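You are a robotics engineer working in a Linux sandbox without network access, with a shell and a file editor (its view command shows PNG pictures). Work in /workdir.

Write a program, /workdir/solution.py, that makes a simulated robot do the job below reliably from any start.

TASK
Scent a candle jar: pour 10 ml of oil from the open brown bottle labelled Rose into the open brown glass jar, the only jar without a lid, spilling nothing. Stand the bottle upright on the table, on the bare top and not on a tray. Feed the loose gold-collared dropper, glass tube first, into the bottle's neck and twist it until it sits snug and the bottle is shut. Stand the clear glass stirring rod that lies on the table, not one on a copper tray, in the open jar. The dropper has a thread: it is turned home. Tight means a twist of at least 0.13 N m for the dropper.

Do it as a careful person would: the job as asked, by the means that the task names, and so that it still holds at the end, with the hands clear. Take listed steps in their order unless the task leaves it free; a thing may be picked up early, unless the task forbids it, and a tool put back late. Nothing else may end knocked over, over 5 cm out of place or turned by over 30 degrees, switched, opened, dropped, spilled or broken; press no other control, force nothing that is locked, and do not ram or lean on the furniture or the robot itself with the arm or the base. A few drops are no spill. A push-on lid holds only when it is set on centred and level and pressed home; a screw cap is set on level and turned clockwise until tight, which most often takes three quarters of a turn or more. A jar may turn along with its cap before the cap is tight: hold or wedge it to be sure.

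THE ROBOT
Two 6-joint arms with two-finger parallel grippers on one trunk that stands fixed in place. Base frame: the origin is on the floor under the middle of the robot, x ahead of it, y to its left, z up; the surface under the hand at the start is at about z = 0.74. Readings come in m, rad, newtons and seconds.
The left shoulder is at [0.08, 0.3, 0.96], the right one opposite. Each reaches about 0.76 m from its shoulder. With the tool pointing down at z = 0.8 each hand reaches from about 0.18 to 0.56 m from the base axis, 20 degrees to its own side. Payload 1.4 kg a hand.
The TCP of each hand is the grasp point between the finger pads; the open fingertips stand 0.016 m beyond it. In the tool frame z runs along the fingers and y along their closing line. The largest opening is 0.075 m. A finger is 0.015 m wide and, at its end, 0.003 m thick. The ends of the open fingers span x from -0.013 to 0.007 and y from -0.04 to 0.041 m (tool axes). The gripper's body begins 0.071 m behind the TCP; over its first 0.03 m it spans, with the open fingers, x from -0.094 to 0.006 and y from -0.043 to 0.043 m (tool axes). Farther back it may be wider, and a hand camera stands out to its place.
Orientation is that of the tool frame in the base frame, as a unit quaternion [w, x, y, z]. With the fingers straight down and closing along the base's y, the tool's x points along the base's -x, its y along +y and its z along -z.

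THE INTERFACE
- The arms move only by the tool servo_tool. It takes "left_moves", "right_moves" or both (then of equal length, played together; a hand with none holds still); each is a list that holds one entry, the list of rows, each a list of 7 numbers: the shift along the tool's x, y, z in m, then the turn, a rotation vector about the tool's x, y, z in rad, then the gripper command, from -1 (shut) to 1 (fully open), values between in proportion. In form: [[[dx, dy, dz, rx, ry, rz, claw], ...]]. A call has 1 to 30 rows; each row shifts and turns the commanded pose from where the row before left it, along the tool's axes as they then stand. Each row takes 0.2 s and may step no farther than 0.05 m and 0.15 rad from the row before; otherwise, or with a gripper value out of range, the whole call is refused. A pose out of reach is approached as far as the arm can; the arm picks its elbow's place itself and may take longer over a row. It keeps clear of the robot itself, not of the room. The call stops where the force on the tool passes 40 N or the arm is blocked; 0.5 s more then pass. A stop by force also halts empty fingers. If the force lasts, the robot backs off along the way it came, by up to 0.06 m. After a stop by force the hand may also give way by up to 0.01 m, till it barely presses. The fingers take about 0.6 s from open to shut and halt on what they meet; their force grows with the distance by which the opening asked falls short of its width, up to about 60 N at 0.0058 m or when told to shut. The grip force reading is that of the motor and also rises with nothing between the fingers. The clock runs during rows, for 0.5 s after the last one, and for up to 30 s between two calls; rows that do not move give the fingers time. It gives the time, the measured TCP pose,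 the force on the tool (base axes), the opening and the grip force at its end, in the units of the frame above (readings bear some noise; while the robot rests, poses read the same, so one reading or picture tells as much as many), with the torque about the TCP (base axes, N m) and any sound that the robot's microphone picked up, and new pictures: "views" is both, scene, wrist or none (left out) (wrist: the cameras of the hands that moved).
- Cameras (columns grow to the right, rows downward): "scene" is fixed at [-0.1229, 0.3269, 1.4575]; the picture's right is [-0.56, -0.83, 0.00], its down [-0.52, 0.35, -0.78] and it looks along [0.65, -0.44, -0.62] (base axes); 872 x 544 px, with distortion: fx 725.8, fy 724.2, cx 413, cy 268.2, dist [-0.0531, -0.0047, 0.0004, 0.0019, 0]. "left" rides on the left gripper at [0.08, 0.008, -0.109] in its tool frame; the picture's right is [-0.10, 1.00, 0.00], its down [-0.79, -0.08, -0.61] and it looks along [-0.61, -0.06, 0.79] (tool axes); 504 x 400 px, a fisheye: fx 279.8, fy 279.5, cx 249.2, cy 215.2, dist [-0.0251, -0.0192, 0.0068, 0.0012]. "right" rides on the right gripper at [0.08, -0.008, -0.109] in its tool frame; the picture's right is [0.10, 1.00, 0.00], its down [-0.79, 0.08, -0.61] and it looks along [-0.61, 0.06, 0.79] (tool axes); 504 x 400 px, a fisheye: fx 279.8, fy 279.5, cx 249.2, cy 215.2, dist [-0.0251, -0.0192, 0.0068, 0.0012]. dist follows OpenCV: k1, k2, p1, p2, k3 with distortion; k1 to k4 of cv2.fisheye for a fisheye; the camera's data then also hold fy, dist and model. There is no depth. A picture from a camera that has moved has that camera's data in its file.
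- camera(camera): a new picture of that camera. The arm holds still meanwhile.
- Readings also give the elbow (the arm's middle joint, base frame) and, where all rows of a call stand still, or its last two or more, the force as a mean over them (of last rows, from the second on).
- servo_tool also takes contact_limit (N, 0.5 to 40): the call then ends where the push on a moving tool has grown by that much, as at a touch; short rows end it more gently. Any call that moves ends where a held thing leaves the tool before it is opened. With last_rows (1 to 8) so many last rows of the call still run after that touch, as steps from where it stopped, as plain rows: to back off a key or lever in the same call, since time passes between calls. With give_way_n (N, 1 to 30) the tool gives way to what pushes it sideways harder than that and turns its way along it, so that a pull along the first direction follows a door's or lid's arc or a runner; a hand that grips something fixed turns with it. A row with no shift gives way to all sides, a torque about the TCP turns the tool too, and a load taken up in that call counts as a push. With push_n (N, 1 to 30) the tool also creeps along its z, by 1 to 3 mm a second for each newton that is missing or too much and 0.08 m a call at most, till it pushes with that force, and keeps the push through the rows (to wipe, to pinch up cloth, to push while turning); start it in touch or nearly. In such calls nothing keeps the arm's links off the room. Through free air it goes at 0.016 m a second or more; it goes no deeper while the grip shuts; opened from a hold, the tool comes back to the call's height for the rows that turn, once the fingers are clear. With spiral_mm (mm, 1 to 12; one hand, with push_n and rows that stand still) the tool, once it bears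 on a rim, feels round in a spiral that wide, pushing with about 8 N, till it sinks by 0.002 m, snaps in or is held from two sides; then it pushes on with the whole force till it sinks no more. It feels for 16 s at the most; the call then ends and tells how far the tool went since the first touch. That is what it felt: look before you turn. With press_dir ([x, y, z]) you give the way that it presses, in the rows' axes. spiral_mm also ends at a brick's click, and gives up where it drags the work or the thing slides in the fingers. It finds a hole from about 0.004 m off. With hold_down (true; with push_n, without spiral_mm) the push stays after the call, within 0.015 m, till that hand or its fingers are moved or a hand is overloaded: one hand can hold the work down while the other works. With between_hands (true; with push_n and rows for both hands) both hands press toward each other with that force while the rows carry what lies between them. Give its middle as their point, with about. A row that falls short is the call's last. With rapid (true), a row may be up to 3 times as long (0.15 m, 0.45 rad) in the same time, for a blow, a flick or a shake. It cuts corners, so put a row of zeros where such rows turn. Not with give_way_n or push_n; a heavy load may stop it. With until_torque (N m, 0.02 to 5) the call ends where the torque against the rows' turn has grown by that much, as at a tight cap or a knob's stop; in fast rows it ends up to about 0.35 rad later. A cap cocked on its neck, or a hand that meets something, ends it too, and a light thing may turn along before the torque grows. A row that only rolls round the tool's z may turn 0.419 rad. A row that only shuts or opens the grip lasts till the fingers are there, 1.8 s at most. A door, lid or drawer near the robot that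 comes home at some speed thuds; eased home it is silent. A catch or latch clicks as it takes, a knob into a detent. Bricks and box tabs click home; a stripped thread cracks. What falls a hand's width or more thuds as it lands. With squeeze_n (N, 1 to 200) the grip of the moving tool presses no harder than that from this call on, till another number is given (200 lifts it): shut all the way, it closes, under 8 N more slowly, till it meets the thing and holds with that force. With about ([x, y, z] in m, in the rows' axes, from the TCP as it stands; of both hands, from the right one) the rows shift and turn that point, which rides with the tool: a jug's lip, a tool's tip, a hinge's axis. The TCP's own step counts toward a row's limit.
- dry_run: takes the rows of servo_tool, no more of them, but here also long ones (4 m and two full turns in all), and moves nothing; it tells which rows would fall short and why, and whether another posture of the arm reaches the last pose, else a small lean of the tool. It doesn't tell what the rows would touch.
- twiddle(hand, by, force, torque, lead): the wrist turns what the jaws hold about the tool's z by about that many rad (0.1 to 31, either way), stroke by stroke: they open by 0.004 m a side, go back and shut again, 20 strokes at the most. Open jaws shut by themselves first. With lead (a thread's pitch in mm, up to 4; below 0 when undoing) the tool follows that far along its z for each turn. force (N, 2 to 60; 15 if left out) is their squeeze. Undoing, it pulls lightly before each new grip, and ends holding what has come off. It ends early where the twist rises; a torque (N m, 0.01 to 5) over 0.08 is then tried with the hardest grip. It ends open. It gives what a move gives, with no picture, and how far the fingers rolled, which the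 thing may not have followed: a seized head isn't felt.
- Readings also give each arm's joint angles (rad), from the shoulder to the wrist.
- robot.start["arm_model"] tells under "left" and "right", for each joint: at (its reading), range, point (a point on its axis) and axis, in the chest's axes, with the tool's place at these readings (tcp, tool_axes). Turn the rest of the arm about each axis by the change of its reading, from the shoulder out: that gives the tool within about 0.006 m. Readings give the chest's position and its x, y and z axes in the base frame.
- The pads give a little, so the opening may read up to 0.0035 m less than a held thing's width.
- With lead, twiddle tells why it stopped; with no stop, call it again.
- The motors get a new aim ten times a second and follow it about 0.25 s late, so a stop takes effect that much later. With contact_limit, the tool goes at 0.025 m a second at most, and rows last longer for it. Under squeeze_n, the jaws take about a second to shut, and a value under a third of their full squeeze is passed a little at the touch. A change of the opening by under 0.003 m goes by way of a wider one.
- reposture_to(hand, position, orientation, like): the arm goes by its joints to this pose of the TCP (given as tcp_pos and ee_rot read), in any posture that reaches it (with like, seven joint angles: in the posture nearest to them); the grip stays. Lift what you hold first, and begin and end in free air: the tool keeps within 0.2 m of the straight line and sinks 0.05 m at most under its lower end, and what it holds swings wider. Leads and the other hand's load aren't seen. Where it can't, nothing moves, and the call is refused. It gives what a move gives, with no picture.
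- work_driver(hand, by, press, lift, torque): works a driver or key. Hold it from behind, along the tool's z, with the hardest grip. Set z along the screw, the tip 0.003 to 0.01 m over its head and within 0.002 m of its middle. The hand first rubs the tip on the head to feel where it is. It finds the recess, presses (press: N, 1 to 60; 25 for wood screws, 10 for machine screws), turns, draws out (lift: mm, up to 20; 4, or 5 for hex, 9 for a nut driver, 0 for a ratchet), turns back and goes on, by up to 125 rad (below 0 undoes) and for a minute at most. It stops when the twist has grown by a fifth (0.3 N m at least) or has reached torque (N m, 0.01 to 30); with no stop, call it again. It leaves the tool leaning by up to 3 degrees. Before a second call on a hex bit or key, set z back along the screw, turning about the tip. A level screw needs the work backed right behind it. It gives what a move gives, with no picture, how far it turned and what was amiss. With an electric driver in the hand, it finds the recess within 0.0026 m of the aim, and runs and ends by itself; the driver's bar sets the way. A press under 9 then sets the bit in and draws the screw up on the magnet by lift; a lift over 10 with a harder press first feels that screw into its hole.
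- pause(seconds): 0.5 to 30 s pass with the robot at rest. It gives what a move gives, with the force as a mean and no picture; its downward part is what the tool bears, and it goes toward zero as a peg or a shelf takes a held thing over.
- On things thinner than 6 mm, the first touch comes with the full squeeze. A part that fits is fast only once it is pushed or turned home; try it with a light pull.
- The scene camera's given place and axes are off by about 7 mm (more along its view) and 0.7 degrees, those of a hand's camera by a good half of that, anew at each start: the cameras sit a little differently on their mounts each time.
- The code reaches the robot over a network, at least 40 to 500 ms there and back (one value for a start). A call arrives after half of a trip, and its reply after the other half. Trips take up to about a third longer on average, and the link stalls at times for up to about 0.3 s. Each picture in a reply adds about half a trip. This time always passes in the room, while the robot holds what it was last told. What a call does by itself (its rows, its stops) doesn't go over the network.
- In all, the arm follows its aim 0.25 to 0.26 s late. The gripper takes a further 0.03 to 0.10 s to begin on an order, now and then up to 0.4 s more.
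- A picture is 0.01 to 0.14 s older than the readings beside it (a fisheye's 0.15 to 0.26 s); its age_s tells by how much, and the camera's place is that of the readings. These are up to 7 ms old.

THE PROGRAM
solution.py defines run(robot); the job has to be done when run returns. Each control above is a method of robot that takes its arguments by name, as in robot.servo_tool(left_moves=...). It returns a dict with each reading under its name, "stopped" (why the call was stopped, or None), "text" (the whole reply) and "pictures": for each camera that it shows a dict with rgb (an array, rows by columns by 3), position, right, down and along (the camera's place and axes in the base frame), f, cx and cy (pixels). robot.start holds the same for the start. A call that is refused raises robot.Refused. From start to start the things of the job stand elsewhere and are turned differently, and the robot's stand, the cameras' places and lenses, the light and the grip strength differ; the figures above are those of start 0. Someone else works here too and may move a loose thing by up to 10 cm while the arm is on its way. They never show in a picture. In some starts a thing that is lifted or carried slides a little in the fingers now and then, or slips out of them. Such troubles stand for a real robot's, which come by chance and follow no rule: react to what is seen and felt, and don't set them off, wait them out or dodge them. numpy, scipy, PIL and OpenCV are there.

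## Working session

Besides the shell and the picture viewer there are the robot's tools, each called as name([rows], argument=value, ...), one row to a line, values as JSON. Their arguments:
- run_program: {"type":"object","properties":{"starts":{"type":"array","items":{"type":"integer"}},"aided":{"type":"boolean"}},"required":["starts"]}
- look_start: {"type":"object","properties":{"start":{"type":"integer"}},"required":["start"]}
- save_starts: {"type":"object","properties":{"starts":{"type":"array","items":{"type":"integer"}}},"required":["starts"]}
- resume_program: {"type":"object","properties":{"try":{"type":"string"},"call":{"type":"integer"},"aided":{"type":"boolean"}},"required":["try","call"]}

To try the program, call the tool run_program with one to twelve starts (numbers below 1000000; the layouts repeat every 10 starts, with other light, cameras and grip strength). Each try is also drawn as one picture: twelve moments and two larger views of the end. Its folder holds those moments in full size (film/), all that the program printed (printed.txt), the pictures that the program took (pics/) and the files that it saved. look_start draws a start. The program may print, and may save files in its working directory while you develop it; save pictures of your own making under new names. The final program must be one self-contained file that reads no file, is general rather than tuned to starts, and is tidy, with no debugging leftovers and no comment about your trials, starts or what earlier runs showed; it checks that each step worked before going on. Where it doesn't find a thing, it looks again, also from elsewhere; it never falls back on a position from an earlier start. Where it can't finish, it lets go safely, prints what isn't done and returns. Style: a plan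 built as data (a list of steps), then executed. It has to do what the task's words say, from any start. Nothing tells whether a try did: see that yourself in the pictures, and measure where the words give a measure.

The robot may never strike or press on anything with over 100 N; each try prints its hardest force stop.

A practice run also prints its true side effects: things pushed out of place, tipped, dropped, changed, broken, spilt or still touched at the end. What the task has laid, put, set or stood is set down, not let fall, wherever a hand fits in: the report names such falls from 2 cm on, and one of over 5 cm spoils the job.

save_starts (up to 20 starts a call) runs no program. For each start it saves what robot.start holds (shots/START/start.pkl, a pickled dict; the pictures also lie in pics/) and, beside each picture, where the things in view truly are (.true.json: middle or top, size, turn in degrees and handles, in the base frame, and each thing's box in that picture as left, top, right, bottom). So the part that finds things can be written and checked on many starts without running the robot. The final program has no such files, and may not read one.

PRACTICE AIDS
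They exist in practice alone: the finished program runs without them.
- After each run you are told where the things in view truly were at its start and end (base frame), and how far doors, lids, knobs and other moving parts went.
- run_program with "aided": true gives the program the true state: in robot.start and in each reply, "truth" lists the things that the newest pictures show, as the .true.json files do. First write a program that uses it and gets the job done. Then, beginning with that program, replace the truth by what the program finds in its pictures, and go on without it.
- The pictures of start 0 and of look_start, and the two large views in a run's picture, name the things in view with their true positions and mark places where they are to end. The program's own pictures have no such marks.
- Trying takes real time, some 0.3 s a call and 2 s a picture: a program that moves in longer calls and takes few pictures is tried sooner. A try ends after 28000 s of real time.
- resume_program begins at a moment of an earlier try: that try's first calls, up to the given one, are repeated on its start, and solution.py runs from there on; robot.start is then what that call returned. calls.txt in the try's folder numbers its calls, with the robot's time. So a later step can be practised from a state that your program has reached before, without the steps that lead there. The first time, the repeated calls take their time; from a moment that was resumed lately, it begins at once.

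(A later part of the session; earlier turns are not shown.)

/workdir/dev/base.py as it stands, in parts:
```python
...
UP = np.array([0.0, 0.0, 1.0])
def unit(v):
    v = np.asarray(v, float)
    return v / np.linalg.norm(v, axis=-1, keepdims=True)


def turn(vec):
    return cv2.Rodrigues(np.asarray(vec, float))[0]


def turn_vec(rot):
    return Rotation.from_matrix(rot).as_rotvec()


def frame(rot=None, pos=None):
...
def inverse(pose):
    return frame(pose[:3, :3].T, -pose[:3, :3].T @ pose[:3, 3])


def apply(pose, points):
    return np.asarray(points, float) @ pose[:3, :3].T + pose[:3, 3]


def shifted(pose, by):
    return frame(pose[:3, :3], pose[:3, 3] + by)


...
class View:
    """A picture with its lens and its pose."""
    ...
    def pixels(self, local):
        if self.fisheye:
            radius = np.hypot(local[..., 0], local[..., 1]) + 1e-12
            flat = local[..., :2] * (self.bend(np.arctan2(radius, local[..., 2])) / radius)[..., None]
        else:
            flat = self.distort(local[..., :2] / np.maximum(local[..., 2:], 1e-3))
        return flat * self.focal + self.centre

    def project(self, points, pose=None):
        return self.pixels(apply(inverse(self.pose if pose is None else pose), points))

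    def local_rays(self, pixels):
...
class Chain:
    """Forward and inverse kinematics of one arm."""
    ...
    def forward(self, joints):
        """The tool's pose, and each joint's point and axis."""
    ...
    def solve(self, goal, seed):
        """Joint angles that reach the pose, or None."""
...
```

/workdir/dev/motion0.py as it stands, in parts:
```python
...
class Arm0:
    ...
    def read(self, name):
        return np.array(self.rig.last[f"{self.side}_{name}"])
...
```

View /tmp/m0.png

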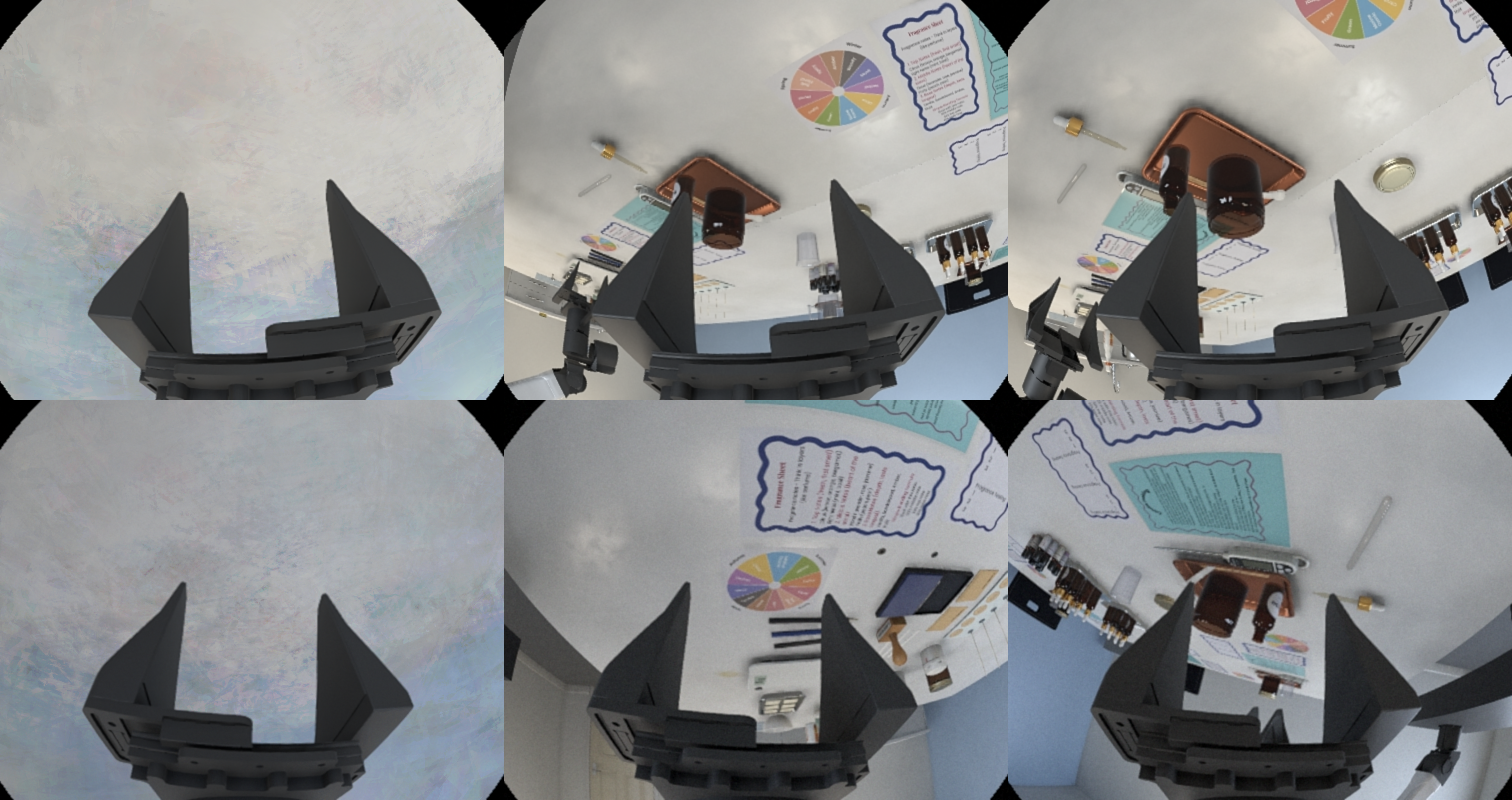

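```bash
cd /workdir/dev; cat > ba0.py <<'EOF'
from base import *
import pickle,sys,time
np.set_printoptions(precision=2,suppress=True,linewidth=180)
TZ=0.7405
PITCH=0.0015
GX=np.arange(0.3,0.95,PITCH); GY=np.arange(-0.7,0.7,PITCH)
GRID=np.stack([*np.meshgrid(GX,GY,indexing='ij'),np.full((len(GX),len(GY)),TZ)],-1)
def ortho(v):
    if not hasattr(v,'gray'):
        g=cv2.cvtColor(v.rgb,cv2.COLOR_RGB2GRAY).astype(np.float32)
        dark=(cv2.blur(g,(3,3))<0.5*np.percentile(g,75)).astype(np.uint8)
        dark=cv2.dilate(cv2.morphologyEx(dark,cv2.MORPH_OPEN,np.ones((9,9))),np.ones((5,5)))
        v.gray=np.log(g+20); v.ok=1-dark
    px=v.project(GRID).astype(np.float32)
    im=cv2.remap(v.gray,px,None,cv2.INTER_LINEAR,borderMode=cv2.BORDER_REPLICATE)
    ok=cv2.remap(v.ok,px,None,cv2.INTER_NEAREST)
    d=np.linalg.norm(GRID-v.pose[:3,3],axis=-1)
    ok&=(d*d/(v.pose[2,3]-TZ)/v.focal[0]<0.0032)
    v.o=cv2.GaussianBlur(im,(0,0),0.9)-cv2.GaussianBlur(im,(0,0),4); v.m=cv2.erode(ok,np.ones((21,21)),borderValue=0); v.opose=v.pose.copy()
def match(a,b,reach,h=10,n=80):
    m=a.m&b.m
    m[:h+reach+1]=0;m[-h-reach-1:]=0;m[:,:h+reach+1]=0;m[:,-h-reach-1:]=0
    pts=cv2.goodFeaturesToTrack(a.o,n,0.02,10,mask=m,blockSize=9)
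    A=[];B=[]
    if pts is not None:
      for x,y in pts[:,0].astype(int):
        t=a.o[y-h:y+h+1,x-h:x+h+1]
        if t.std()<0.015: continue
        s=cv2.matchTemplate(b.o[y-h-reach:y+h+reach+1,x-h-reach:x+h+reach+1],t,cv2.TM_CCOEFF_NORMED)
        j,i=np.unravel_index(s.argmax(),s.shape)
        if s[j,i]<0.7 or min(i,j)==0 or max(i,j)==2*reach: continue
        w=s[j-1:j+2,i-1:i+2].astype(float)
        g=np.array([w[2,1]-w[0,1],w[1,2]-w[1,0]])/2
        c=(w[2,2]+w[0,0]-w[0,2]-w[2,0])/4
        H=np.array([[w[2,1]+w[0,1]-2*w[1,1],c],[c,w[1,2]+w[1,0]-2*w[1,1]]])
        if np.linalg.eigvalsh(H)[1]>-0.02: continue
        d=-np.linalg.solve(H,g)+[j-reach,i-reach]
        A.append(GRID[y,x]);B.append(GRID[y,x]+[d[0]*PITCH,d[1]*PITCH,0])
    if len(A)<4: return None
    return a.local_rays(a.project(A,a.opose)),b.local_rays(b.project(B,b.opose))
def hit(P,r):
    d=r@P[:3,:3].T; t=(TZ-P[2,3])/d[:,2:]
    return P[:3,3]+d*t,d,t
def pert(P,x): return frame(turn(x[:3])@P[:3,:3],P[:3,3]+x[3:])
def locate(v,refs,reach):
    ortho(v)
    refs=sorted(refs,key=lambda r:-(r.m&v.m).sum())[:4]
    M=[(r,match(v,r,reach,14 if reach>10 else 10)) for r in refs]; M=[(r,m) for r,m in M if m is not None]
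    if not M: return [],0,0
    rays=np.vstack([m[0] for r,m in M]); X=np.vstack([hit(r.pose,m[1])[0] for r,m in M]); px=v.pixels(rays)
    x=np.zeros(6)
    for sc in ([20,8,3,1] if reach>10 else [1,0.5]):
        for it in range(3):
            e=np.linalg.norm(v.project(X,pert(v.pose,x))-px,axis=1); w=1/(1+(e/sc)**2)/sc
            x=least_squares(lambda x:np.r_[((v.project(X,pert(v.pose,x))-px)*w[:,None]).ravel(),x[:3]/0.05,x[3:]/0.01],x,max_nfev=3).x
    v.pose=pert(v.pose,x); e=np.linalg.norm(v.project(X)-px,axis=1)
    return M,(e<1).sum(),len(e)
def jac(P,r):
    X,d,t=hit(P,r)
    Pm=np.eye(3)[None,:2]-d[:,:2,None]/d[:,2,None,None]*UP
    Jr=np.stack([np.cross(e,d*t) for e in np.eye(3)],-1)
    return X[:,:2],np.concatenate([Pm@Jr,Pm],-1),t[:,0]/np.sqrt(-d[:,2])
def bundle(V,pairs):
    n=len(V)
    for it in range(15):
        H=np.zeros((6*n,6*n));g=np.zeros(6*n);E=[]
        for i,j,(ra,rb) in pairs:
            Xa,Ja,sa=jac(V[i].pose,ra);Xb,Jb,sb=jac(V[j].pose,rb)
            s=np.hypot(sa/V[i].focal[0],sb/V[j].focal[0])*0.2
            r=(Xa-Xb)/s[:,None]; e=np.linalg.norm(r,axis=1); w=1/(1+e*e/4); E.append(e)
            J=(np.concatenate([Ja,-Jb],-1)*(w/s)[:,None,None]).reshape(-1,12); idx=np.r_[6*i:6*i+6,6*j:6*j+6]
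            H[np.ix_(idx,idx)]+=J.T@J; g[idx]+=J.T@(r*w[:,None]).ravel()
        for i,v in enumerate(V):
            w=np.r_[[1/0.06]*3,[1/0.012]*3]**2
            H[6*i:6*i+6,6*i:6*i+6]+=np.diag(w); g[6*i:6*i+6]+=w*np.r_[turn_vec(v.pose[:3,:3]@v.given[:3,:3].T),v.pose[:3,3]-v.given[:3,3]]
        x=-np.linalg.solve(H,g)
        for i,v in enumerate(V): v.pose=pert(v.pose,x[6*i:6*i+6])
    for i,v in enumerate(V): v.H=H[6*i:6*i+6,6*i:6*i+6]
    print('median px',np.median(np.concatenate(E))*0.2)
if __name__=='__main__':
    run=sys.argv[1]
    L=pickle.load(open(f'../runs/{run}/log.pkl','rb'))
    V=[]
    for k,r in enumerate(L):
        for c in ['scene','right','left']:
            if c in r['pictures'] and (c!='scene' or k==0):
                v=View(r['pictures'][c]); v.c=c; v.k=k; v.given=v.pose.copy(); V.append(v)
    ortho(V[0]); done=[V[0]]; pairs=[]
    for rep in range(2):
      for v in V[1:]:
        if v in done: continue
        v.pose=v.given.copy()
        _,a,b=locate(v,done,28); M,c,d=locate(v,done,6)
        if c>=25 and c>0.4*d: ortho(v); done.append(v)
    for rep in range(2):
        pairs=[]
        for v in done: ortho(v)
        for i,v in enumerate(done):
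            for j in np.argsort([-(r.m&v.m).sum() for r in done])[[1,2,4,8,12,18]]:
                m=match(v,done[j],4)
                if m is not None and i!=j: pairs.append((i,j,m))
        bundle(done,pairs)
    print(len(done),len(V))
    pickle.dump([(v.c,v.k,v.given,v.pose,v.H) for v in done],open(f'/tmp/{run}.poses','wb'))
EOF
time (python3 ba0.py 003_start3 & python3 ba0.py 003_start4; wait;  python3 ba0.py 003_start8)
cat > a3.py <<'EOF'
from ba0 import *
def grav(ch,q):
    P,pts,ax=ch.forward(q)
    cm=[pts[1],(pts[1]+pts[2])/2,(pts[2]+pts[3])/2,(pts[3]+pts[4])/2,pts[5],apply(P,[-0.044,0,-0.09])]
    ms=[0.1,1.47,0.98,0.47,0.4,0.6]
    return np.array([sum(np.dot(ax[j],np.cross(cm[i]-pts[j],[0,0,-9.81*ms[i]])) for i in range(j,6)) for j in range(6)])
for run in ['003_start3','003_start4','003_start8']:
    L=pickle.load(open(f'../runs/{run}/log.pkl','rb')); D=pickle.load(open(f'/tmp/{run}.poses','rb'))
    print(run,'scene',np.degrees(turn_vec(D[0][3][:3,:3]@D[0][2][:3,:3].T)),(D[0][3]-D[0][2])[:3,3]*1000)
    for side in ['left','right']:
        ch=Chain(L[0]['arm_model'][side],frame(None,L[0]['chest position']))
        S=[]
        for c,k,G,P,H in D:
            if c!=side: continue
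            T=frame(Rotation.from_quat(np.roll(L[k][side+'_ee_rot'],-1)).as_matrix(),L[k][side+'_tcp_pos'])
            q=np.array(L[k][side+'_joint angles'])[ch.live]
            S.append((q,inverse(ch.forward(q)[0])@G,P,grav(ch,q),inverse(ch.forward(q)[0])@T))
        print(' fk err',np.abs([s[4][:3,3] for s in S]).max(0)*1000,len(S))
        for mode in ['off','off+sag','off+sag+play']:
            def f(x,raw=False):
                r=[]
                for q,C,P,g,_ in S:
                    dq=x[:6]+('sag' in mode)*x[16:22]*g+('play' in mode)*x[22:28]*np.tanh(g/0.05)
                    M=ch.forward(q+dq)[0]@C@frame(turn(x[6:9]),x[9:12])
                    c=np.array([0.5,0,TZ]); Rz=turn([0,0,x[12]])
                    Pw=frame(Rz@P[:3,:3],c+Rz@(P[:3,3]-c)*(1+x[13])+[x[14],x[15],0])
                    r.append(np.r_[np.degrees(turn_vec(M[:3,:3].T@Pw[:3,:3])),(Pw[:3,3]-M[:3,3])*1000])
                r=np.array(r)
                if raw: return r
                return np.r_[(r/[.2,.2,.2,1,1,1]).ravel(),x[:6]/0.05,x[6:9]/0.007,x[9:12]/0.003,x[12:]/0.03]
            x=least_squares(f,np.zeros(28),loss='soft_l1').x
            r=f(x,True)
            print(' ',side,mode,'res',1.48*np.median(abs(r),0),'off',np.degrees(x[:6]),'cam',np.degrees(x[6:9]),x[9:12]*1000,'g',x[12:16]*1000)
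        print('      sag',np.degrees(x[16:22]),'play',np.degrees(x[22:28]))
EOF
python3 a3.py
```

```text
median px 0.06767569961564023
median px 0.0693228125261851
23 63
median px 0.11189104151894483
median px 0.08073203252585655
27 63
median px 0.0804186894515576
median px 0.07612561648069081
33 63
003_start3 scene [-0.43  0.94 -0.83] [  7.7  -27.15 -36.79]
 fk err [0.72 0.27 0.76] 1
  left off res [0.01 0.01 0.01 0.03 0.   0.06] off [ 0.64  1.6  -0.04 -1.64  0.73 -1.43] cam [-0.02 -0.02  0.01] [ 0.01 -0.25  0.3 ] g [  9.42   9.91 -20.52  -0.01]
  left off+sag res [0.   0.   0.01 0.02 0.   0.  ] off [ 0.6   0.1  -0.3  -0.41  0.67 -1.53] cam [-0.01 -0.01  0.02] [-0.02  0.02  0.11] g [  7.97   0.96 -12.12  -1.5 ]
  left off+sag+play res [0.   0.01 0.01 0.02 0.   0.  ] off [ 0.62  0.1  -0.28 -0.35  0.54 -1.5 ] cam [-0.01 -0.01  0.02] [-0.02  0.03  0.11] g [  8.21   0.73 -12.38  -1.57]
      sag [ 0.    0.38 -0.6  -0.1  -0.01 -0.  ] play [-0.    0.04 -0.1  -0.13 -0.17 -0.  ]
 fk err [0.56 0.72 0.86] 25
  right off res [0.36 0.51 0.58 4.86 5.74 2.62] off [ 1.3  -0.5   0.17 -5.33 -1.28  3.65] cam [-0.07  0.06  0.23] [-1.86 -0.96 -6.31] g [-78.36  85.48  43.05  31.2 ]
  right off+sag res [0.44 0.54 0.54 5.22 5.17 1.95] off [ 0.5  -1.33  0.13 -5.26 -1.31  3.56] cam [-0.18  0.07  0.23] [-1.77 -1.52 -5.84] g [-91.1   86.51  45.86  24.68]
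  right off+sag+play res [0.44 0.51 0.5  5.2  5.25 1.88] off [ 0.45 -1.04  0.05 -5.16 -1.34  3.53] cam [-0.24  0.07  0.23] [-1.74 -1.61 -5.63] g [-91.31  86.47  45.79  24.28]
      sag [ 0.    0.06  0.1   0.15  0.3  -0.01] play [-0.   -0.36  0.02 -0.09  0.2  -0.12]
003_start4 scene [ 0.5  -0.1  -1.25] [-20.7   -0.22 -19.56]
 fk err [1.08 0.83 0.73] 19
  left off res [0.14 0.1  0.19 0.3  1.34 0.63] off [-0.04  0.08  0.47  5.82 -0.59  1.93] cam [-0.51 -0.15 -0.17] [-0.04 -2.44 -0.32] g [  8.5   42.48 -11.99 -10.7 ]
  left off+sag res [0.14 0.1  0.1  0.6  1.21 0.61] off [-0.02 -0.11 -0.41  5.71 -0.58  1.93] cam [-0.5  -0.15 -0.18] [ 0.01 -2.82  0.14] g [  7.99  41.61 -12.23 -10.58]
  left off+sag+play res [0.12 0.08 0.11 0.58 1.2  0.58] off [-0.03 -0.08 -0.29  4.01 -0.58  1.93] cam [-0.5  -0.15 -0.18] [ 0.01 -2.82  0.13] g [  8.02  41.57 -12.22 -10.54]
      sag [-0.    0.02  0.16  0.33 -0.17  0.01] play [ 0.   -0.03 -0.1   1.71  0.05  0.19]
 fk err [0.54 0.25 0.19] 3
  right off res [ 0.18  0.38  0.26  2.5   0.66 10.12] off [-0.29  3.85 -2.33  2.47 -0.81  0.14] cam [0.02 0.17 0.15] [-0.44 14.98  4.69] g [  6.71  -1.44  21.11 -11.81]
  right off+sag res [0.23 0.17 0.18 2.77 0.59 1.67] off [ 0.33  0.13  1.76  4.91 -0.78  0.74] cam [0.28 0.43 0.21] [ 1.31 16.67 25.17] g [  8.47 -54.41  47.18 -19.87]
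  right off+sag+play res [0.16 0.06 0.14 2.93 0.64 1.56] off [ 1.02  0.1   1.62  3.8  -1.28  1.6 ] cam [1.11 0.28 0.16] [ 1.67 19.03 26.04] g [  2.95 -64.42  48.72 -17.49]
      sag [-0.    0.92 -2.5   1.99  0.1  -0.  ] play [ 0.    0.04  0.53  0.19 -1.78 -0.04]
003_start8 scene [-0.25  0.02  0.75] [ -9.58 -51.99 -66.61]
 fk err [0.24 0.   0.33] 1
  left off res [0.   0.01 0.01 0.01 0.01 0.05] off [ 1.    1.44  0.49 -0.83 -1.34  0.31] cam [ 0.01 -0.02 -0.02] [ 0.01 -0.31  0.1 ] g [1.81 8.84 3.26 7.37]
  left off+sag res [0.   0.01 0.01 0.01 0.01 0.02] off [ 1.01  0.06 -0.07 -0.46 -1.36  0.29] cam [ 0.01 -0.02 -0.02] [-0.02 -0.13 -0.02] g [1.25 2.58 6.31 6.72]
  left off+sag+play res [0.   0.01 0.01 0.01 0.01 0.01] off [ 0.97  0.06 -0.06 -0.4  -1.1   0.25] cam [ 0.01 -0.01 -0.02] [-0.03 -0.12 -0.03] g [0.95 2.39 6.08 7.11]
      sag [-0.    0.22 -0.11 -0.11  0.03  0.  ] play [ 0.    0.02 -0.02 -0.14  0.33  0.  ]
 fk err [0.61 0.7  0.7 ] 31
  right off res [0.14 0.09 0.11 0.56 1.15 0.38] off [-0.27 -0.13  0.18 -0.25 -1.09  0.  ] cam [-0.05 -0.13 -0.23] [2.74 2.18 4.2 ] g [-2.   91.41 12.27 21.52]
  right off+sag res [0.1  0.11 0.12 0.37 1.03 0.37] off [-0.31 -0.76  0.39 -0.26 -1.1   0.  ] cam [-0.12 -0.13 -0.23] [2.74 1.53 4.44] g [-2.52 93.08 11.75 21.66]
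  right off+sag+play res [0.11 0.11 0.11 0.33 1.05 0.39] off [-0.3  -0.55  0.29 -0.37 -1.11  0.01] cam [-0.12 -0.14 -0.24] [2.71 1.56 4.42] g [-2.54 92.97 11.73 21.68]
      sag [-0.    0.04 -0.02  0.36  0.23 -0.01] play [-0.   -0.19  0.1   0.15  0.04 -0.18]/workdir/dev/ba0.py:47: RuntimeWarning: overflow encountered in scalar negative
  refs=sorted(refs,key=lambda r:-(r.m&v.m).sum())[:4]
/workdir/dev/ba0.py:47: RuntimeWarning: overflow encountered in scalar negative
  refs=sorted(refs,key=lambda r:-(r.m&v.m).sum())[:4]
/workdir/dev/ba0.py:99: RuntimeWarning: overflow encountered in scalar negative
  for j in np.argsort([-(r.m&v.m).sum() for r in done])[[1,2,4,8,12,18]]:
/workdir/dev/ba0.py:99: RuntimeWarning: overflow encountered in scalar negative
  for j in np.argsort([-(r.m&v.m).sum() for r in done])[[1,2,4,8,12,18]]:
/workdir/dev/ba0.py:47: RuntimeWarning: overflow encountered in scalar negative
  refs=sorted(refs,key=lambda r:-(r.m&v.m).sum())[:4]
/workdir/dev/ba0.py:99: RuntimeWarning: overflow encountered in scalar negative
  for j in np.argsort([-(r.m&v.m).sum() for r in done])[[1,2,4,8,12,18]]:

real	1m43.771s
user	1m54.717s
sys	0m16.680s
```

```bash
cd /workdir/dev; python3 - <<'EOF'
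s=open('ba0.py').read()
s=s.replace("-(r.m&v.m).sum()","-cv2.countNonZero(r.m&v.m&v.tex)")
s=s.replace("v.opose=v.pose.copy()","v.opose=v.pose.copy(); v.tex=(cv2.blur(abs(v.o),(15,15))>0.02).astype(np.uint8)")
s=s.replace("""J=(np.concatenate([Ja,-Jb],-1)*(w/s)""","""Ja[:,:,5]-=(Xa-Xb)*((0.2*sa/V[i].focal[0]/s)**2/(V[i].pose[2,3]-TZ))[:,None]; Jb[:,:,5]+=(Xa-Xb)*((0.2*sb/V[j].focal[0]/s)**2/(V[j].pose[2,3]-TZ))[:,None]
            J=(np.concatenate([Ja,-Jb],-1)*(w/s)""")
s=s.replace("w=1/(1+e*e/4)","w=1/np.sqrt(1+e*e)*(e<8)")
open('ba0.py','w').write(s)
EOF
export OMP_NUM_THREADS=1; python3 ba0.py 003_start3 & python3 ba0.py 003_start4; wait;  python3 ba0.py 003_start8; python3 a3.py
```

```text
median px 0.08001845012287485
median px 0.07834707864379425
52 63
median px 0.069633820120631
median px 0.06574781706988059
50 63
median px 0.0696580999586883
median px 0.06918266507620477
60 63
003_start3 scene [-0.41  0.91  1.35] [-10.76   5.12   0.28]
 fk err [0.72 0.59 0.76] 29
  left off res [0.12 0.15 0.22 0.57 1.2  0.44] off [-0.91 -0.3   0.55 -0.5   0.55 -1.52] cam [-0.03 -0.14  0.03] [-2.72 -1.36  0.82] g [-7.52 -1.02 -2.63  5.55]
  left off+sag res [0.07 0.16 0.23 0.44 1.05 0.4 ] off [-0.94 -0.75  0.38 -0.56  0.55 -1.54] cam [-0.03 -0.14  0.03] [-2.72 -1.88  1.19] g [-7.36 -0.44 -3.01  5.62]
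  left off+sag+play res [0.07 0.11 0.22 0.53 1.08 0.34] off [-0.95 -0.55  0.23 -0.59  0.51 -1.56] cam [-0.03 -0.12  0.04] [-2.71 -1.87  1.24] g [-7.41 -0.61 -2.96  5.76]
      sag [-0.    0.03  0.05  0.37 -0.97 -0.  ] play [ 0.   -0.19  0.08  0.02  0.22 -0.06]
 fk err [0.67 0.72 0.82] 20
  right off res [0.16 0.17 0.16 0.42 1.16 0.94] off [ 0.55  0.17 -1.53 -4.28 -1.33  3.31] cam [0.03 0.09 0.26] [-2.42 -3.27 -5.64] g [-10.49   2.67  13.58  10.58]
  right off+sag res [0.12 0.19 0.19 0.36 0.96 0.6 ] off [ 0.46 -0.55 -0.51 -4.37 -1.36  3.24] cam [-0.05  0.07  0.24] [-2.48 -3.67 -5.66] g [-10.93   5.38  12.99  10.39]
  right off+sag+play res [0.08 0.17 0.19 0.34 1.06 0.61] off [ 0.5  -0.39 -0.37 -4.54 -1.37  3.31] cam [-0.05  0.04  0.21] [-2.62 -3.66 -5.67] g [-11.25   4.73  12.93  10.48]
      sag [-0.    0.05 -0.17  0.15 -0.   -0.  ] play [-0.   -0.14 -0.13  0.33  0.1  -0.09]
003_start4 scene [ 0.49 -0.15 -0.49] [-3.69 -0.19  5.48]
 fk err [1.08 0.83 0.73] 21
  left off res [0.15 0.12 0.21 0.36 1.1  0.81] off [-0.53  0.01  0.54  5.83 -0.55  1.93] cam [-0.53 -0.15 -0.19] [ 0.08 -2.36 -0.21] g [  3.02  12.46 -17.61  -4.37]
  left off+sag res [0.13 0.14 0.17 0.38 0.96 0.88] off [-0.51  0.01  0.27  5.7  -0.55  1.93] cam [-0.52 -0.16 -0.19] [ 0.13 -2.78  0.21] g [  2.63  11.8  -17.57  -4.32]
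  left off+sag+play res [0.14 0.14 0.18 0.39 0.98 0.87] off [-0.52  0.01  0.24  4.06 -0.55  1.93] cam [-0.52 -0.16 -0.19] [ 0.13 -2.77  0.19] g [  2.67  11.8  -17.57  -4.28]
      sag [ 0.    0.    0.02  0.45 -0.24  0.01] play [0.   0.   0.08 1.64 0.07 0.19]
 fk err [0.87 0.66 0.82] 30
  right off res [0.18 0.15 0.21 0.82 1.45 0.78] off [-1.21  0.26  0.1   4.56 -1.31 -0.53] cam [-0.39  0.06 -0.03] [ 1.31 -0.88  0.96] g [-8.94  8.46 -6.16 -4.43]
  right off+sag res [0.16 0.18 0.17 0.79 1.23 0.64] off [-1.22 -0.05  0.13  4.49 -1.32 -0.54] cam [-0.43  0.06 -0.03] [ 1.35 -1.53  1.46] g [-8.97  9.22 -6.25 -4.21]
  right off+sag+play res [0.16 0.18 0.17 0.79 1.23 0.66] off [-1.22 -0.04  0.1   4.49 -1.33 -0.53] cam [-0.43  0.06 -0.03] [ 1.35 -1.54  1.46] g [-8.98  9.25 -6.25 -4.19]
      sag [ 0.    0.02 -0.03  0.64  0.05 -0.01] play [ 0.   -0.01  0.04  0.    0.02 -0.11]
003_start8 scene [-0.24  0.    0.76] [-2.4   6.95  2.6 ]
 fk err [0.82 0.67 0.56] 28
  left off res [0.16 0.26 0.26 0.57 1.14 0.46] off [-1.29 -0.06  0.2   0.54 -2.51 -1.18] cam [-0.31 -0.04 -0.06] [ 0.82  6.75 -3.09] g [-7.4  22.18 -0.79 -0.66]
  left off+sag res [0.13 0.21 0.24 0.43 1.16 0.59] off [-1.31 -0.32 -0.36  0.46 -2.52 -1.2 ] cam [-0.29 -0.04 -0.06] [ 0.86  6.38 -2.83] g [-7.4  22.44 -0.92 -0.57]
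  left off+sag+play res [0.14 0.15 0.24 0.43 1.14 0.61] off [-1.32 -0.23 -0.32  0.19 -2.55 -1.21] cam [-0.3  -0.02 -0.05] [ 0.89  6.39 -2.77] g [-7.43 22.18 -0.92 -0.42]
      sag [ 0.    0.02  0.12  0.29 -1.42 -0.  ] play [-0.   -0.08 -0.12  0.27  0.25 -0.04]
 fk err [0.61 0.7  0.7 ] 31
  right off res [0.16 0.09 0.11 0.49 1.13 0.39] off [-0.09 -0.1   0.13 -0.24 -1.08  0.02] cam [-0.05 -0.13 -0.23] [2.72 2.18 4.11] g [ 0.85 -1.68  2.49  1.94]
  right off+sag res [0.11 0.11 0.13 0.38 1.03 0.39] off [-0.12 -0.7   0.38 -0.25 -1.09  0.02] cam [-0.12 -0.13 -0.23] [2.71 1.54 4.38] g [ 0.44 -0.19  1.96  2.05]
  right off+sag+play res [0.1  0.12 0.11 0.39 1.01 0.42] off [-0.11 -0.5   0.29 -0.37 -1.1   0.03] cam [-0.12 -0.14 -0.24] [2.68 1.57 4.36] g [ 0.42 -0.29  1.94  2.08]
      sag [-0.    0.04 -0.04  0.37  0.19 -0.01] play [ 0.   -0.18  0.1   0.16  0.04 -0.17]
```

```bash
cd /workdir/dev; cat > a4.py <<'EOF'
from ba0 import *
def grav(ch,q):
    P,pts,ax=ch.forward(q)
    cm=[pts[1],(pts[1]+pts[2])/2,(pts[2]+pts[3])/2,(pts[3]+pts[4])/2,pts[5],apply(P,[-0.044,0,-0.09])]
    ms=[0.1,1.47,0.98,0.47,0.4,0.6]
    return np.array([sum(np.dot(ax[j],np.cross(cm[i]-pts[j],[0,0,-9.81*ms[i]])) for i in range(j,6)) for j in range(6)])
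for run in ['003_start3','003_start4','003_start8']:
    L=pickle.load(open(f'../runs/{run}/log.pkl','rb')); D=pickle.load(open(f'/tmp/{run}.poses','rb'))
    for side in ['left','right']:
        ch=Chain(L[0]['arm_model'][side],frame(None,L[0]['chest position']))
        C=inverse(ch.tool)@View(L[0]['pictures'][side]).pose
        S=[]
        for c,k,G,P,H in D:
            if c!=side or k==0: continue
            q=np.array(L[k][side+'_joint angles'])[ch.live]; qp=np.array(L[k-1][side+'_joint angles'])[ch.live]
            q=ch.solve(G@inverse(C),q)
            S.append((q,P,grav(ch,q),np.sign(q-qp)))
        print(run,side,C[:3,3]*1000,'g mean',np.mean([s[2] for s in S],0),np.std([s[2] for s in S],0))
        for mode in ['sag','sag+hys','sag+hys+play','sag+hys+play+len']:
            def f(x,raw=False):
                r=[]
                for q,P,g,sg in S:
                    dq=x[:6]+x[16:22]*g+('play' in mode)*x[22:28]*np.tanh(g/0.1)+('hys' in mode)*x[28:34]*sg
                    T,pts,ax=ch.forward(q+dq)
                    M=T@C@frame(turn(x[6:9]),x[9:12])
                    if 'len' in mode:
                        M=shifted(M,x[34:38]@unit(np.diff(pts,axis=0)[1:])+UP*x[38])
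                        M=frame(None,pts[0])@frame(turn([x[39],x[40],0]))@frame(None,-pts[0])@M
                    c=pts[0]*[1,1,0]+[0,0,TZ]
                    Pw=frame(P[:3,:3],c+(P[:3,3]-c)*(1+x[13])+[x[14],x[15],0])
                    r.append(np.r_[np.degrees(turn_vec(M[:3,:3].T@Pw[:3,:3])),(Pw[:3,3]-M[:3,3])*1000])
                r=np.array(r)
                if raw: return r
                return np.r_[(r/[.1,.1,.1,.5,.5,.5]).ravel(),x[:6]/0.05,x[6:9]/0.007,x[9:12]/0.003,x[12:22]/0.03,x[22:]/0.003]
            x=least_squares(f,np.zeros(41),loss='soft_l1').x
            r=f(x,True)
            print('   ',mode,'res',1.48*np.median(abs(r),0))
        print('      sag',np.degrees(x[16:22]),'play',np.degrees(x[22:28]),'hys',np.degrees(x[28:34]),'len',x[34:]*1000)
EOF
python3 a4.py
```

```text
003_start3 left [  79.63    7.65 -110.03] g mean [ 0.    7.78  5.28  0.61 -0.01 -0.  ] [0.   2.54 0.27 0.26 0.16 0.  ]
    sag res [0.07 0.15 0.22 0.39 1.09 0.39]
    sag+hys res [0.08 0.08 0.16 0.36 0.22 0.29]
    sag+hys+play res [0.08 0.06 0.16 0.39 0.22 0.33]
    sag+hys+play+len res [0.04 0.06 0.04 0.22 0.24 0.36]
      sag [-0.    0.04 -0.07  0.42  0.17 -0.01] play [ 0.    0.    0.    0.01  0.08 -0.  ] hys [-0.16 -0.03 -0.02 -0.02 -0.05 -0.06] len [  0.91  -0.78   1.65   2.18  -2.68   0.63 -15.28]
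003_start3 right [  80.83   -7.88 -109.23] g mean [ 0.    9.54  5.03  0.41 -0.05 -0.  ] [0.   2.2  0.32 0.31 0.21 0.  ]
    sag res [0.12 0.19 0.18 0.32 1.05 0.46]
    sag+hys res [0.09 0.07 0.09 0.43 0.3  0.48]
    sag+hys+play res [0.1  0.06 0.1  0.41 0.31 0.38]
    sag+hys+play+len res [0.06 0.04 0.05 0.3  0.27 0.48]
      sag [ 0.    0.04  0.14 -0.1   0.18 -0.01] play [-0.    0.   -0.01  0.23  0.1  -0.  ] hys [-0.15 -0.02  0.07 -0.06 -0.05 -0.03] len [-3.33 -3.49 -0.92 -1.13 -0.17  2.06 -4.53]
003_start4 left [  80.69    7.65 -109.61] g mean [ 0.    8.7   5.22  0.55 -0.04  0.  ] [0.   1.98 0.22 0.25 0.18 0.  ]
    sag res [0.14 0.15 0.18 0.35 0.9  0.75]
    sag+hys res [0.11 0.05 0.13 0.44 0.42 0.54]
    sag+hys+play res [0.11 0.05 0.14 0.43 0.39 0.55]
    sag+hys+play+len res [0.06 0.06 0.05 0.38 0.21 0.31]
      sag [ 0.    0.06 -0.28  0.73  0.17  0.01] play [ 0.   -0.    0.    0.05  0.07  0.  ] hys [-0.17 -0.07  0.01  0.   -0.03 -0.05] len [-0.56  0.29  0.92  2.41 -5.3  -4.63 -8.82]
003_start4 right [  80.03   -7.64 -108.59] g mean [ 0.    8.62  5.08  0.46 -0.    0.  ] [0.   2.83 0.31 0.3  0.2  0.  ]
    sag res [0.16 0.19 0.16 0.7  1.32 0.74]
    sag+hys res [0.17 0.07 0.08 0.65 0.51 0.28]
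    sag+hys+play res [0.17 0.06 0.09 0.63 0.51 0.26]
    sag+hys+play+len res [0.09 0.07 0.04 0.48 0.34 0.36]
      sag [ 0.    0.04 -0.07  0.66  0.38  0.  ] play [ 0.    0.   -0.    0.04  0.03  0.  ] hys [-0.16 -0.08 -0.03  0.02 -0.05 -0.03] len [ -2.02  -2.75  -0.26   1.32  -5.4   -0.28 -12.8 ]
003_start8 left [  82.08    8.4  -108.54] g mean [ 0.    7.7   5.27  0.61 -0.02  0.  ] [0.   2.57 0.27 0.27 0.16 0.  ]
    sag res [0.12 0.24 0.23 0.41 1.15 0.56]
    sag+hys res [0.12 0.13 0.17 0.45 0.55 0.62]
    sag+hys+play res [0.14 0.1  0.18 0.46 0.5  0.53]
    sag+hys+play+len res [0.05 0.09 0.05 0.24 0.29 0.46]
      sag [ 0.    0.04 -0.08  0.46  0.27  0.01] play [0.   0.   0.   0.01 0.09 0.  ] hys [-0.14 -0.04 -0.03 -0.04 -0.03 -0.05] len [  0.37  -0.29   1.13   0.62  -4.02   3.23 -25.45]
003_start8 right [  79.29   -7.82 -108.4 ] g mean [ 0.    8.77  5.08  0.46 -0.   -0.  ] [0.   2.88 0.3  0.3  0.2  0.  ]
    sag res [0.11 0.11 0.13 0.38 0.99 0.37]
    sag+hys res [0.08 0.05 0.08 0.45 0.24 0.34]
    sag+hys+play res [0.07 0.05 0.09 0.48 0.25 0.31]
    sag+hys+play+len res [0.04 0.05 0.04 0.28 0.26 0.19]
      sag [ 0.    0.05 -0.02  0.35  0.38 -0.01] play [ 0.   -0.    0.    0.12  0.06 -0.  ] hys [-0.13 -0.05 -0.02 -0.   -0.03 -0.05] len [ 0.89  0.67  0.28  0.16 -0.94 -1.77 -8.6 ]
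```

```bash
cd /workdir/dev; cat > a5.py <<'EOF'
from base import *
import pickle
a=cv2.imread('../runs/002_start0/pics/039_left.png');b=cv2.imread('../runs/002_start0/pics/041_left.png')
o=np.vstack([a[160:],b[160:]]); o=(255*(o/255.)**0.5).astype(np.uint8)
cv2.imwrite('/tmp/m0.png',cv2.resize(o,None,fx=2,fy=2,interpolation=cv2.INTER_CUBIC))
EOF
python3 a5.py
```

```text
(no output)
```

View /tmp/m0.png

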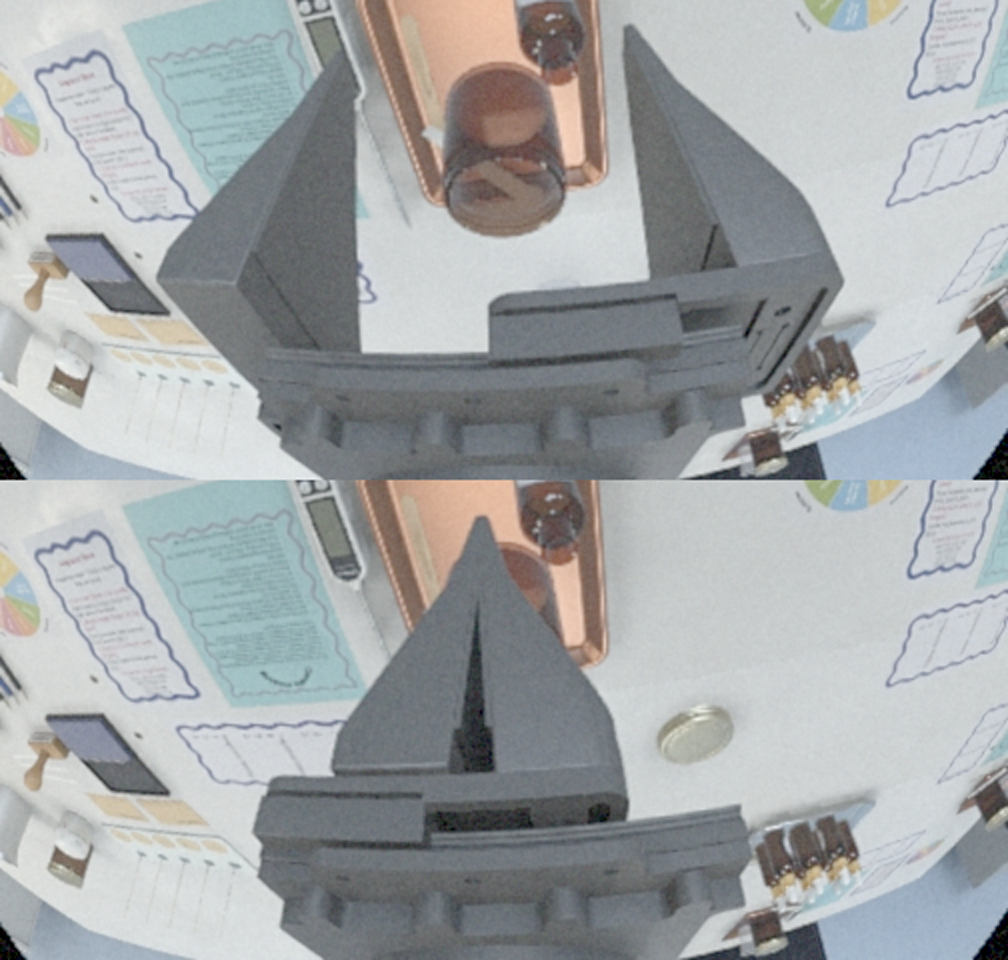

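```bash
cd /workdir/dev; cat > a5.py <<'EOF'
from base import *
import pickle
np.set_printoptions(precision=1,suppress=True,linewidth=180)
d=pickle.load(open('../shots/0/start.pkl','rb'))
ch=Chain(d['arm_model']['left'],frame(None,d['chest position'])); v=View(d['pictures']['left']); C=inverse(ch.tool)@v.pose
for n,s,a,b in [('outerL',-1,(79,298.5),(166.5,300)),('outerR',1,(421.5,301.5),(314,322.5)),('tipL',-1,(174.5,182.5),(239,179)),('tipR',1,(315,173),(243,178.5)),('kneeR',1,(400,255),(305,275)),('rack',1,(245,312),(130,312)),('innerL',-1,(119,301),(224,305))]:
    r=least_squares(lambda p:np.r_[v.project(p,C)-a,v.project(p-[0,s*0.0375,0],C)-b],[0,s*0.04,0]); print(n,r.x*1000,r.fun)
for p in [(180,335),(178,240),(325,300)]:
    r=v.local_rays(p)@C[:3,:3].T; y=np.sign(p[0]-250)*0.0375; print(1000*(C[:3,3]+r*(y-C[1,3])/r[1]))
for side in ['left','right']:
  Cs=[]
  for s in range(20):
    d=pickle.load(open(f'../shots/{s}/start.pkl','rb'))
    ch=Chain(d['arm_model'][side],frame(None,d['chest position'])); v=View(d['pictures'][side]); C=inverse(ch.tool)@v.pose
    Cs.append(np.r_[C[:3,3]*1000,np.degrees(turn_vec(C[:3,:3])),v.focal,v.centre,v.rgb.shape[:2]])
  print(np.mean(Cs,0),np.std(Cs,0))
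EOF
python3 a5.py
```

```text
outerL [  8.2 -63.8 -59.8] [ 0.1 -1.4 -0.   1.2]
outerR [  5.8  57.3 -68.4] [ 0.3  1.1 -0.1 -1. ]
tipL [  2.3 -43.   25.1] [ 0.2  1.5 -0.1 -1.5]
tipR [ 7.4 35.  14.9] [ 0.   0.1 -0.  -0.1]
kneeR [  4.9  57.3 -47.3] [ 0.7  4.2 -0.4 -4. ]
rack [  9.7  -0.3 -65.5] [ 0.   0.2  0.  -0.2]
innerL [  7.9 -44.6 -60.8] [-0.1  1.6 -0.1 -1.4]
[-38.1 -37.5 -48. ]
[-11.4 -37.5  -8.1]
[-51.6  37.5 -22.8]
[  80.3    7.9 -109.8  -28.4  -31.4   91.8  279.8  279.5  249.2  215.2  400.   504. ] [0.6 0.5 0.3 0.1 0.  0.  0.  0.  0.  0.  0.  0. ]
[  80.    -7.9 -108.5  -30.6  -27.7   81.1  279.8  279.5  249.2  215.2  400.   504. ] [0.7 0.5 0.4 0.1 0.1 0.  0.  0.  0.  0.  0.  0. ]
```

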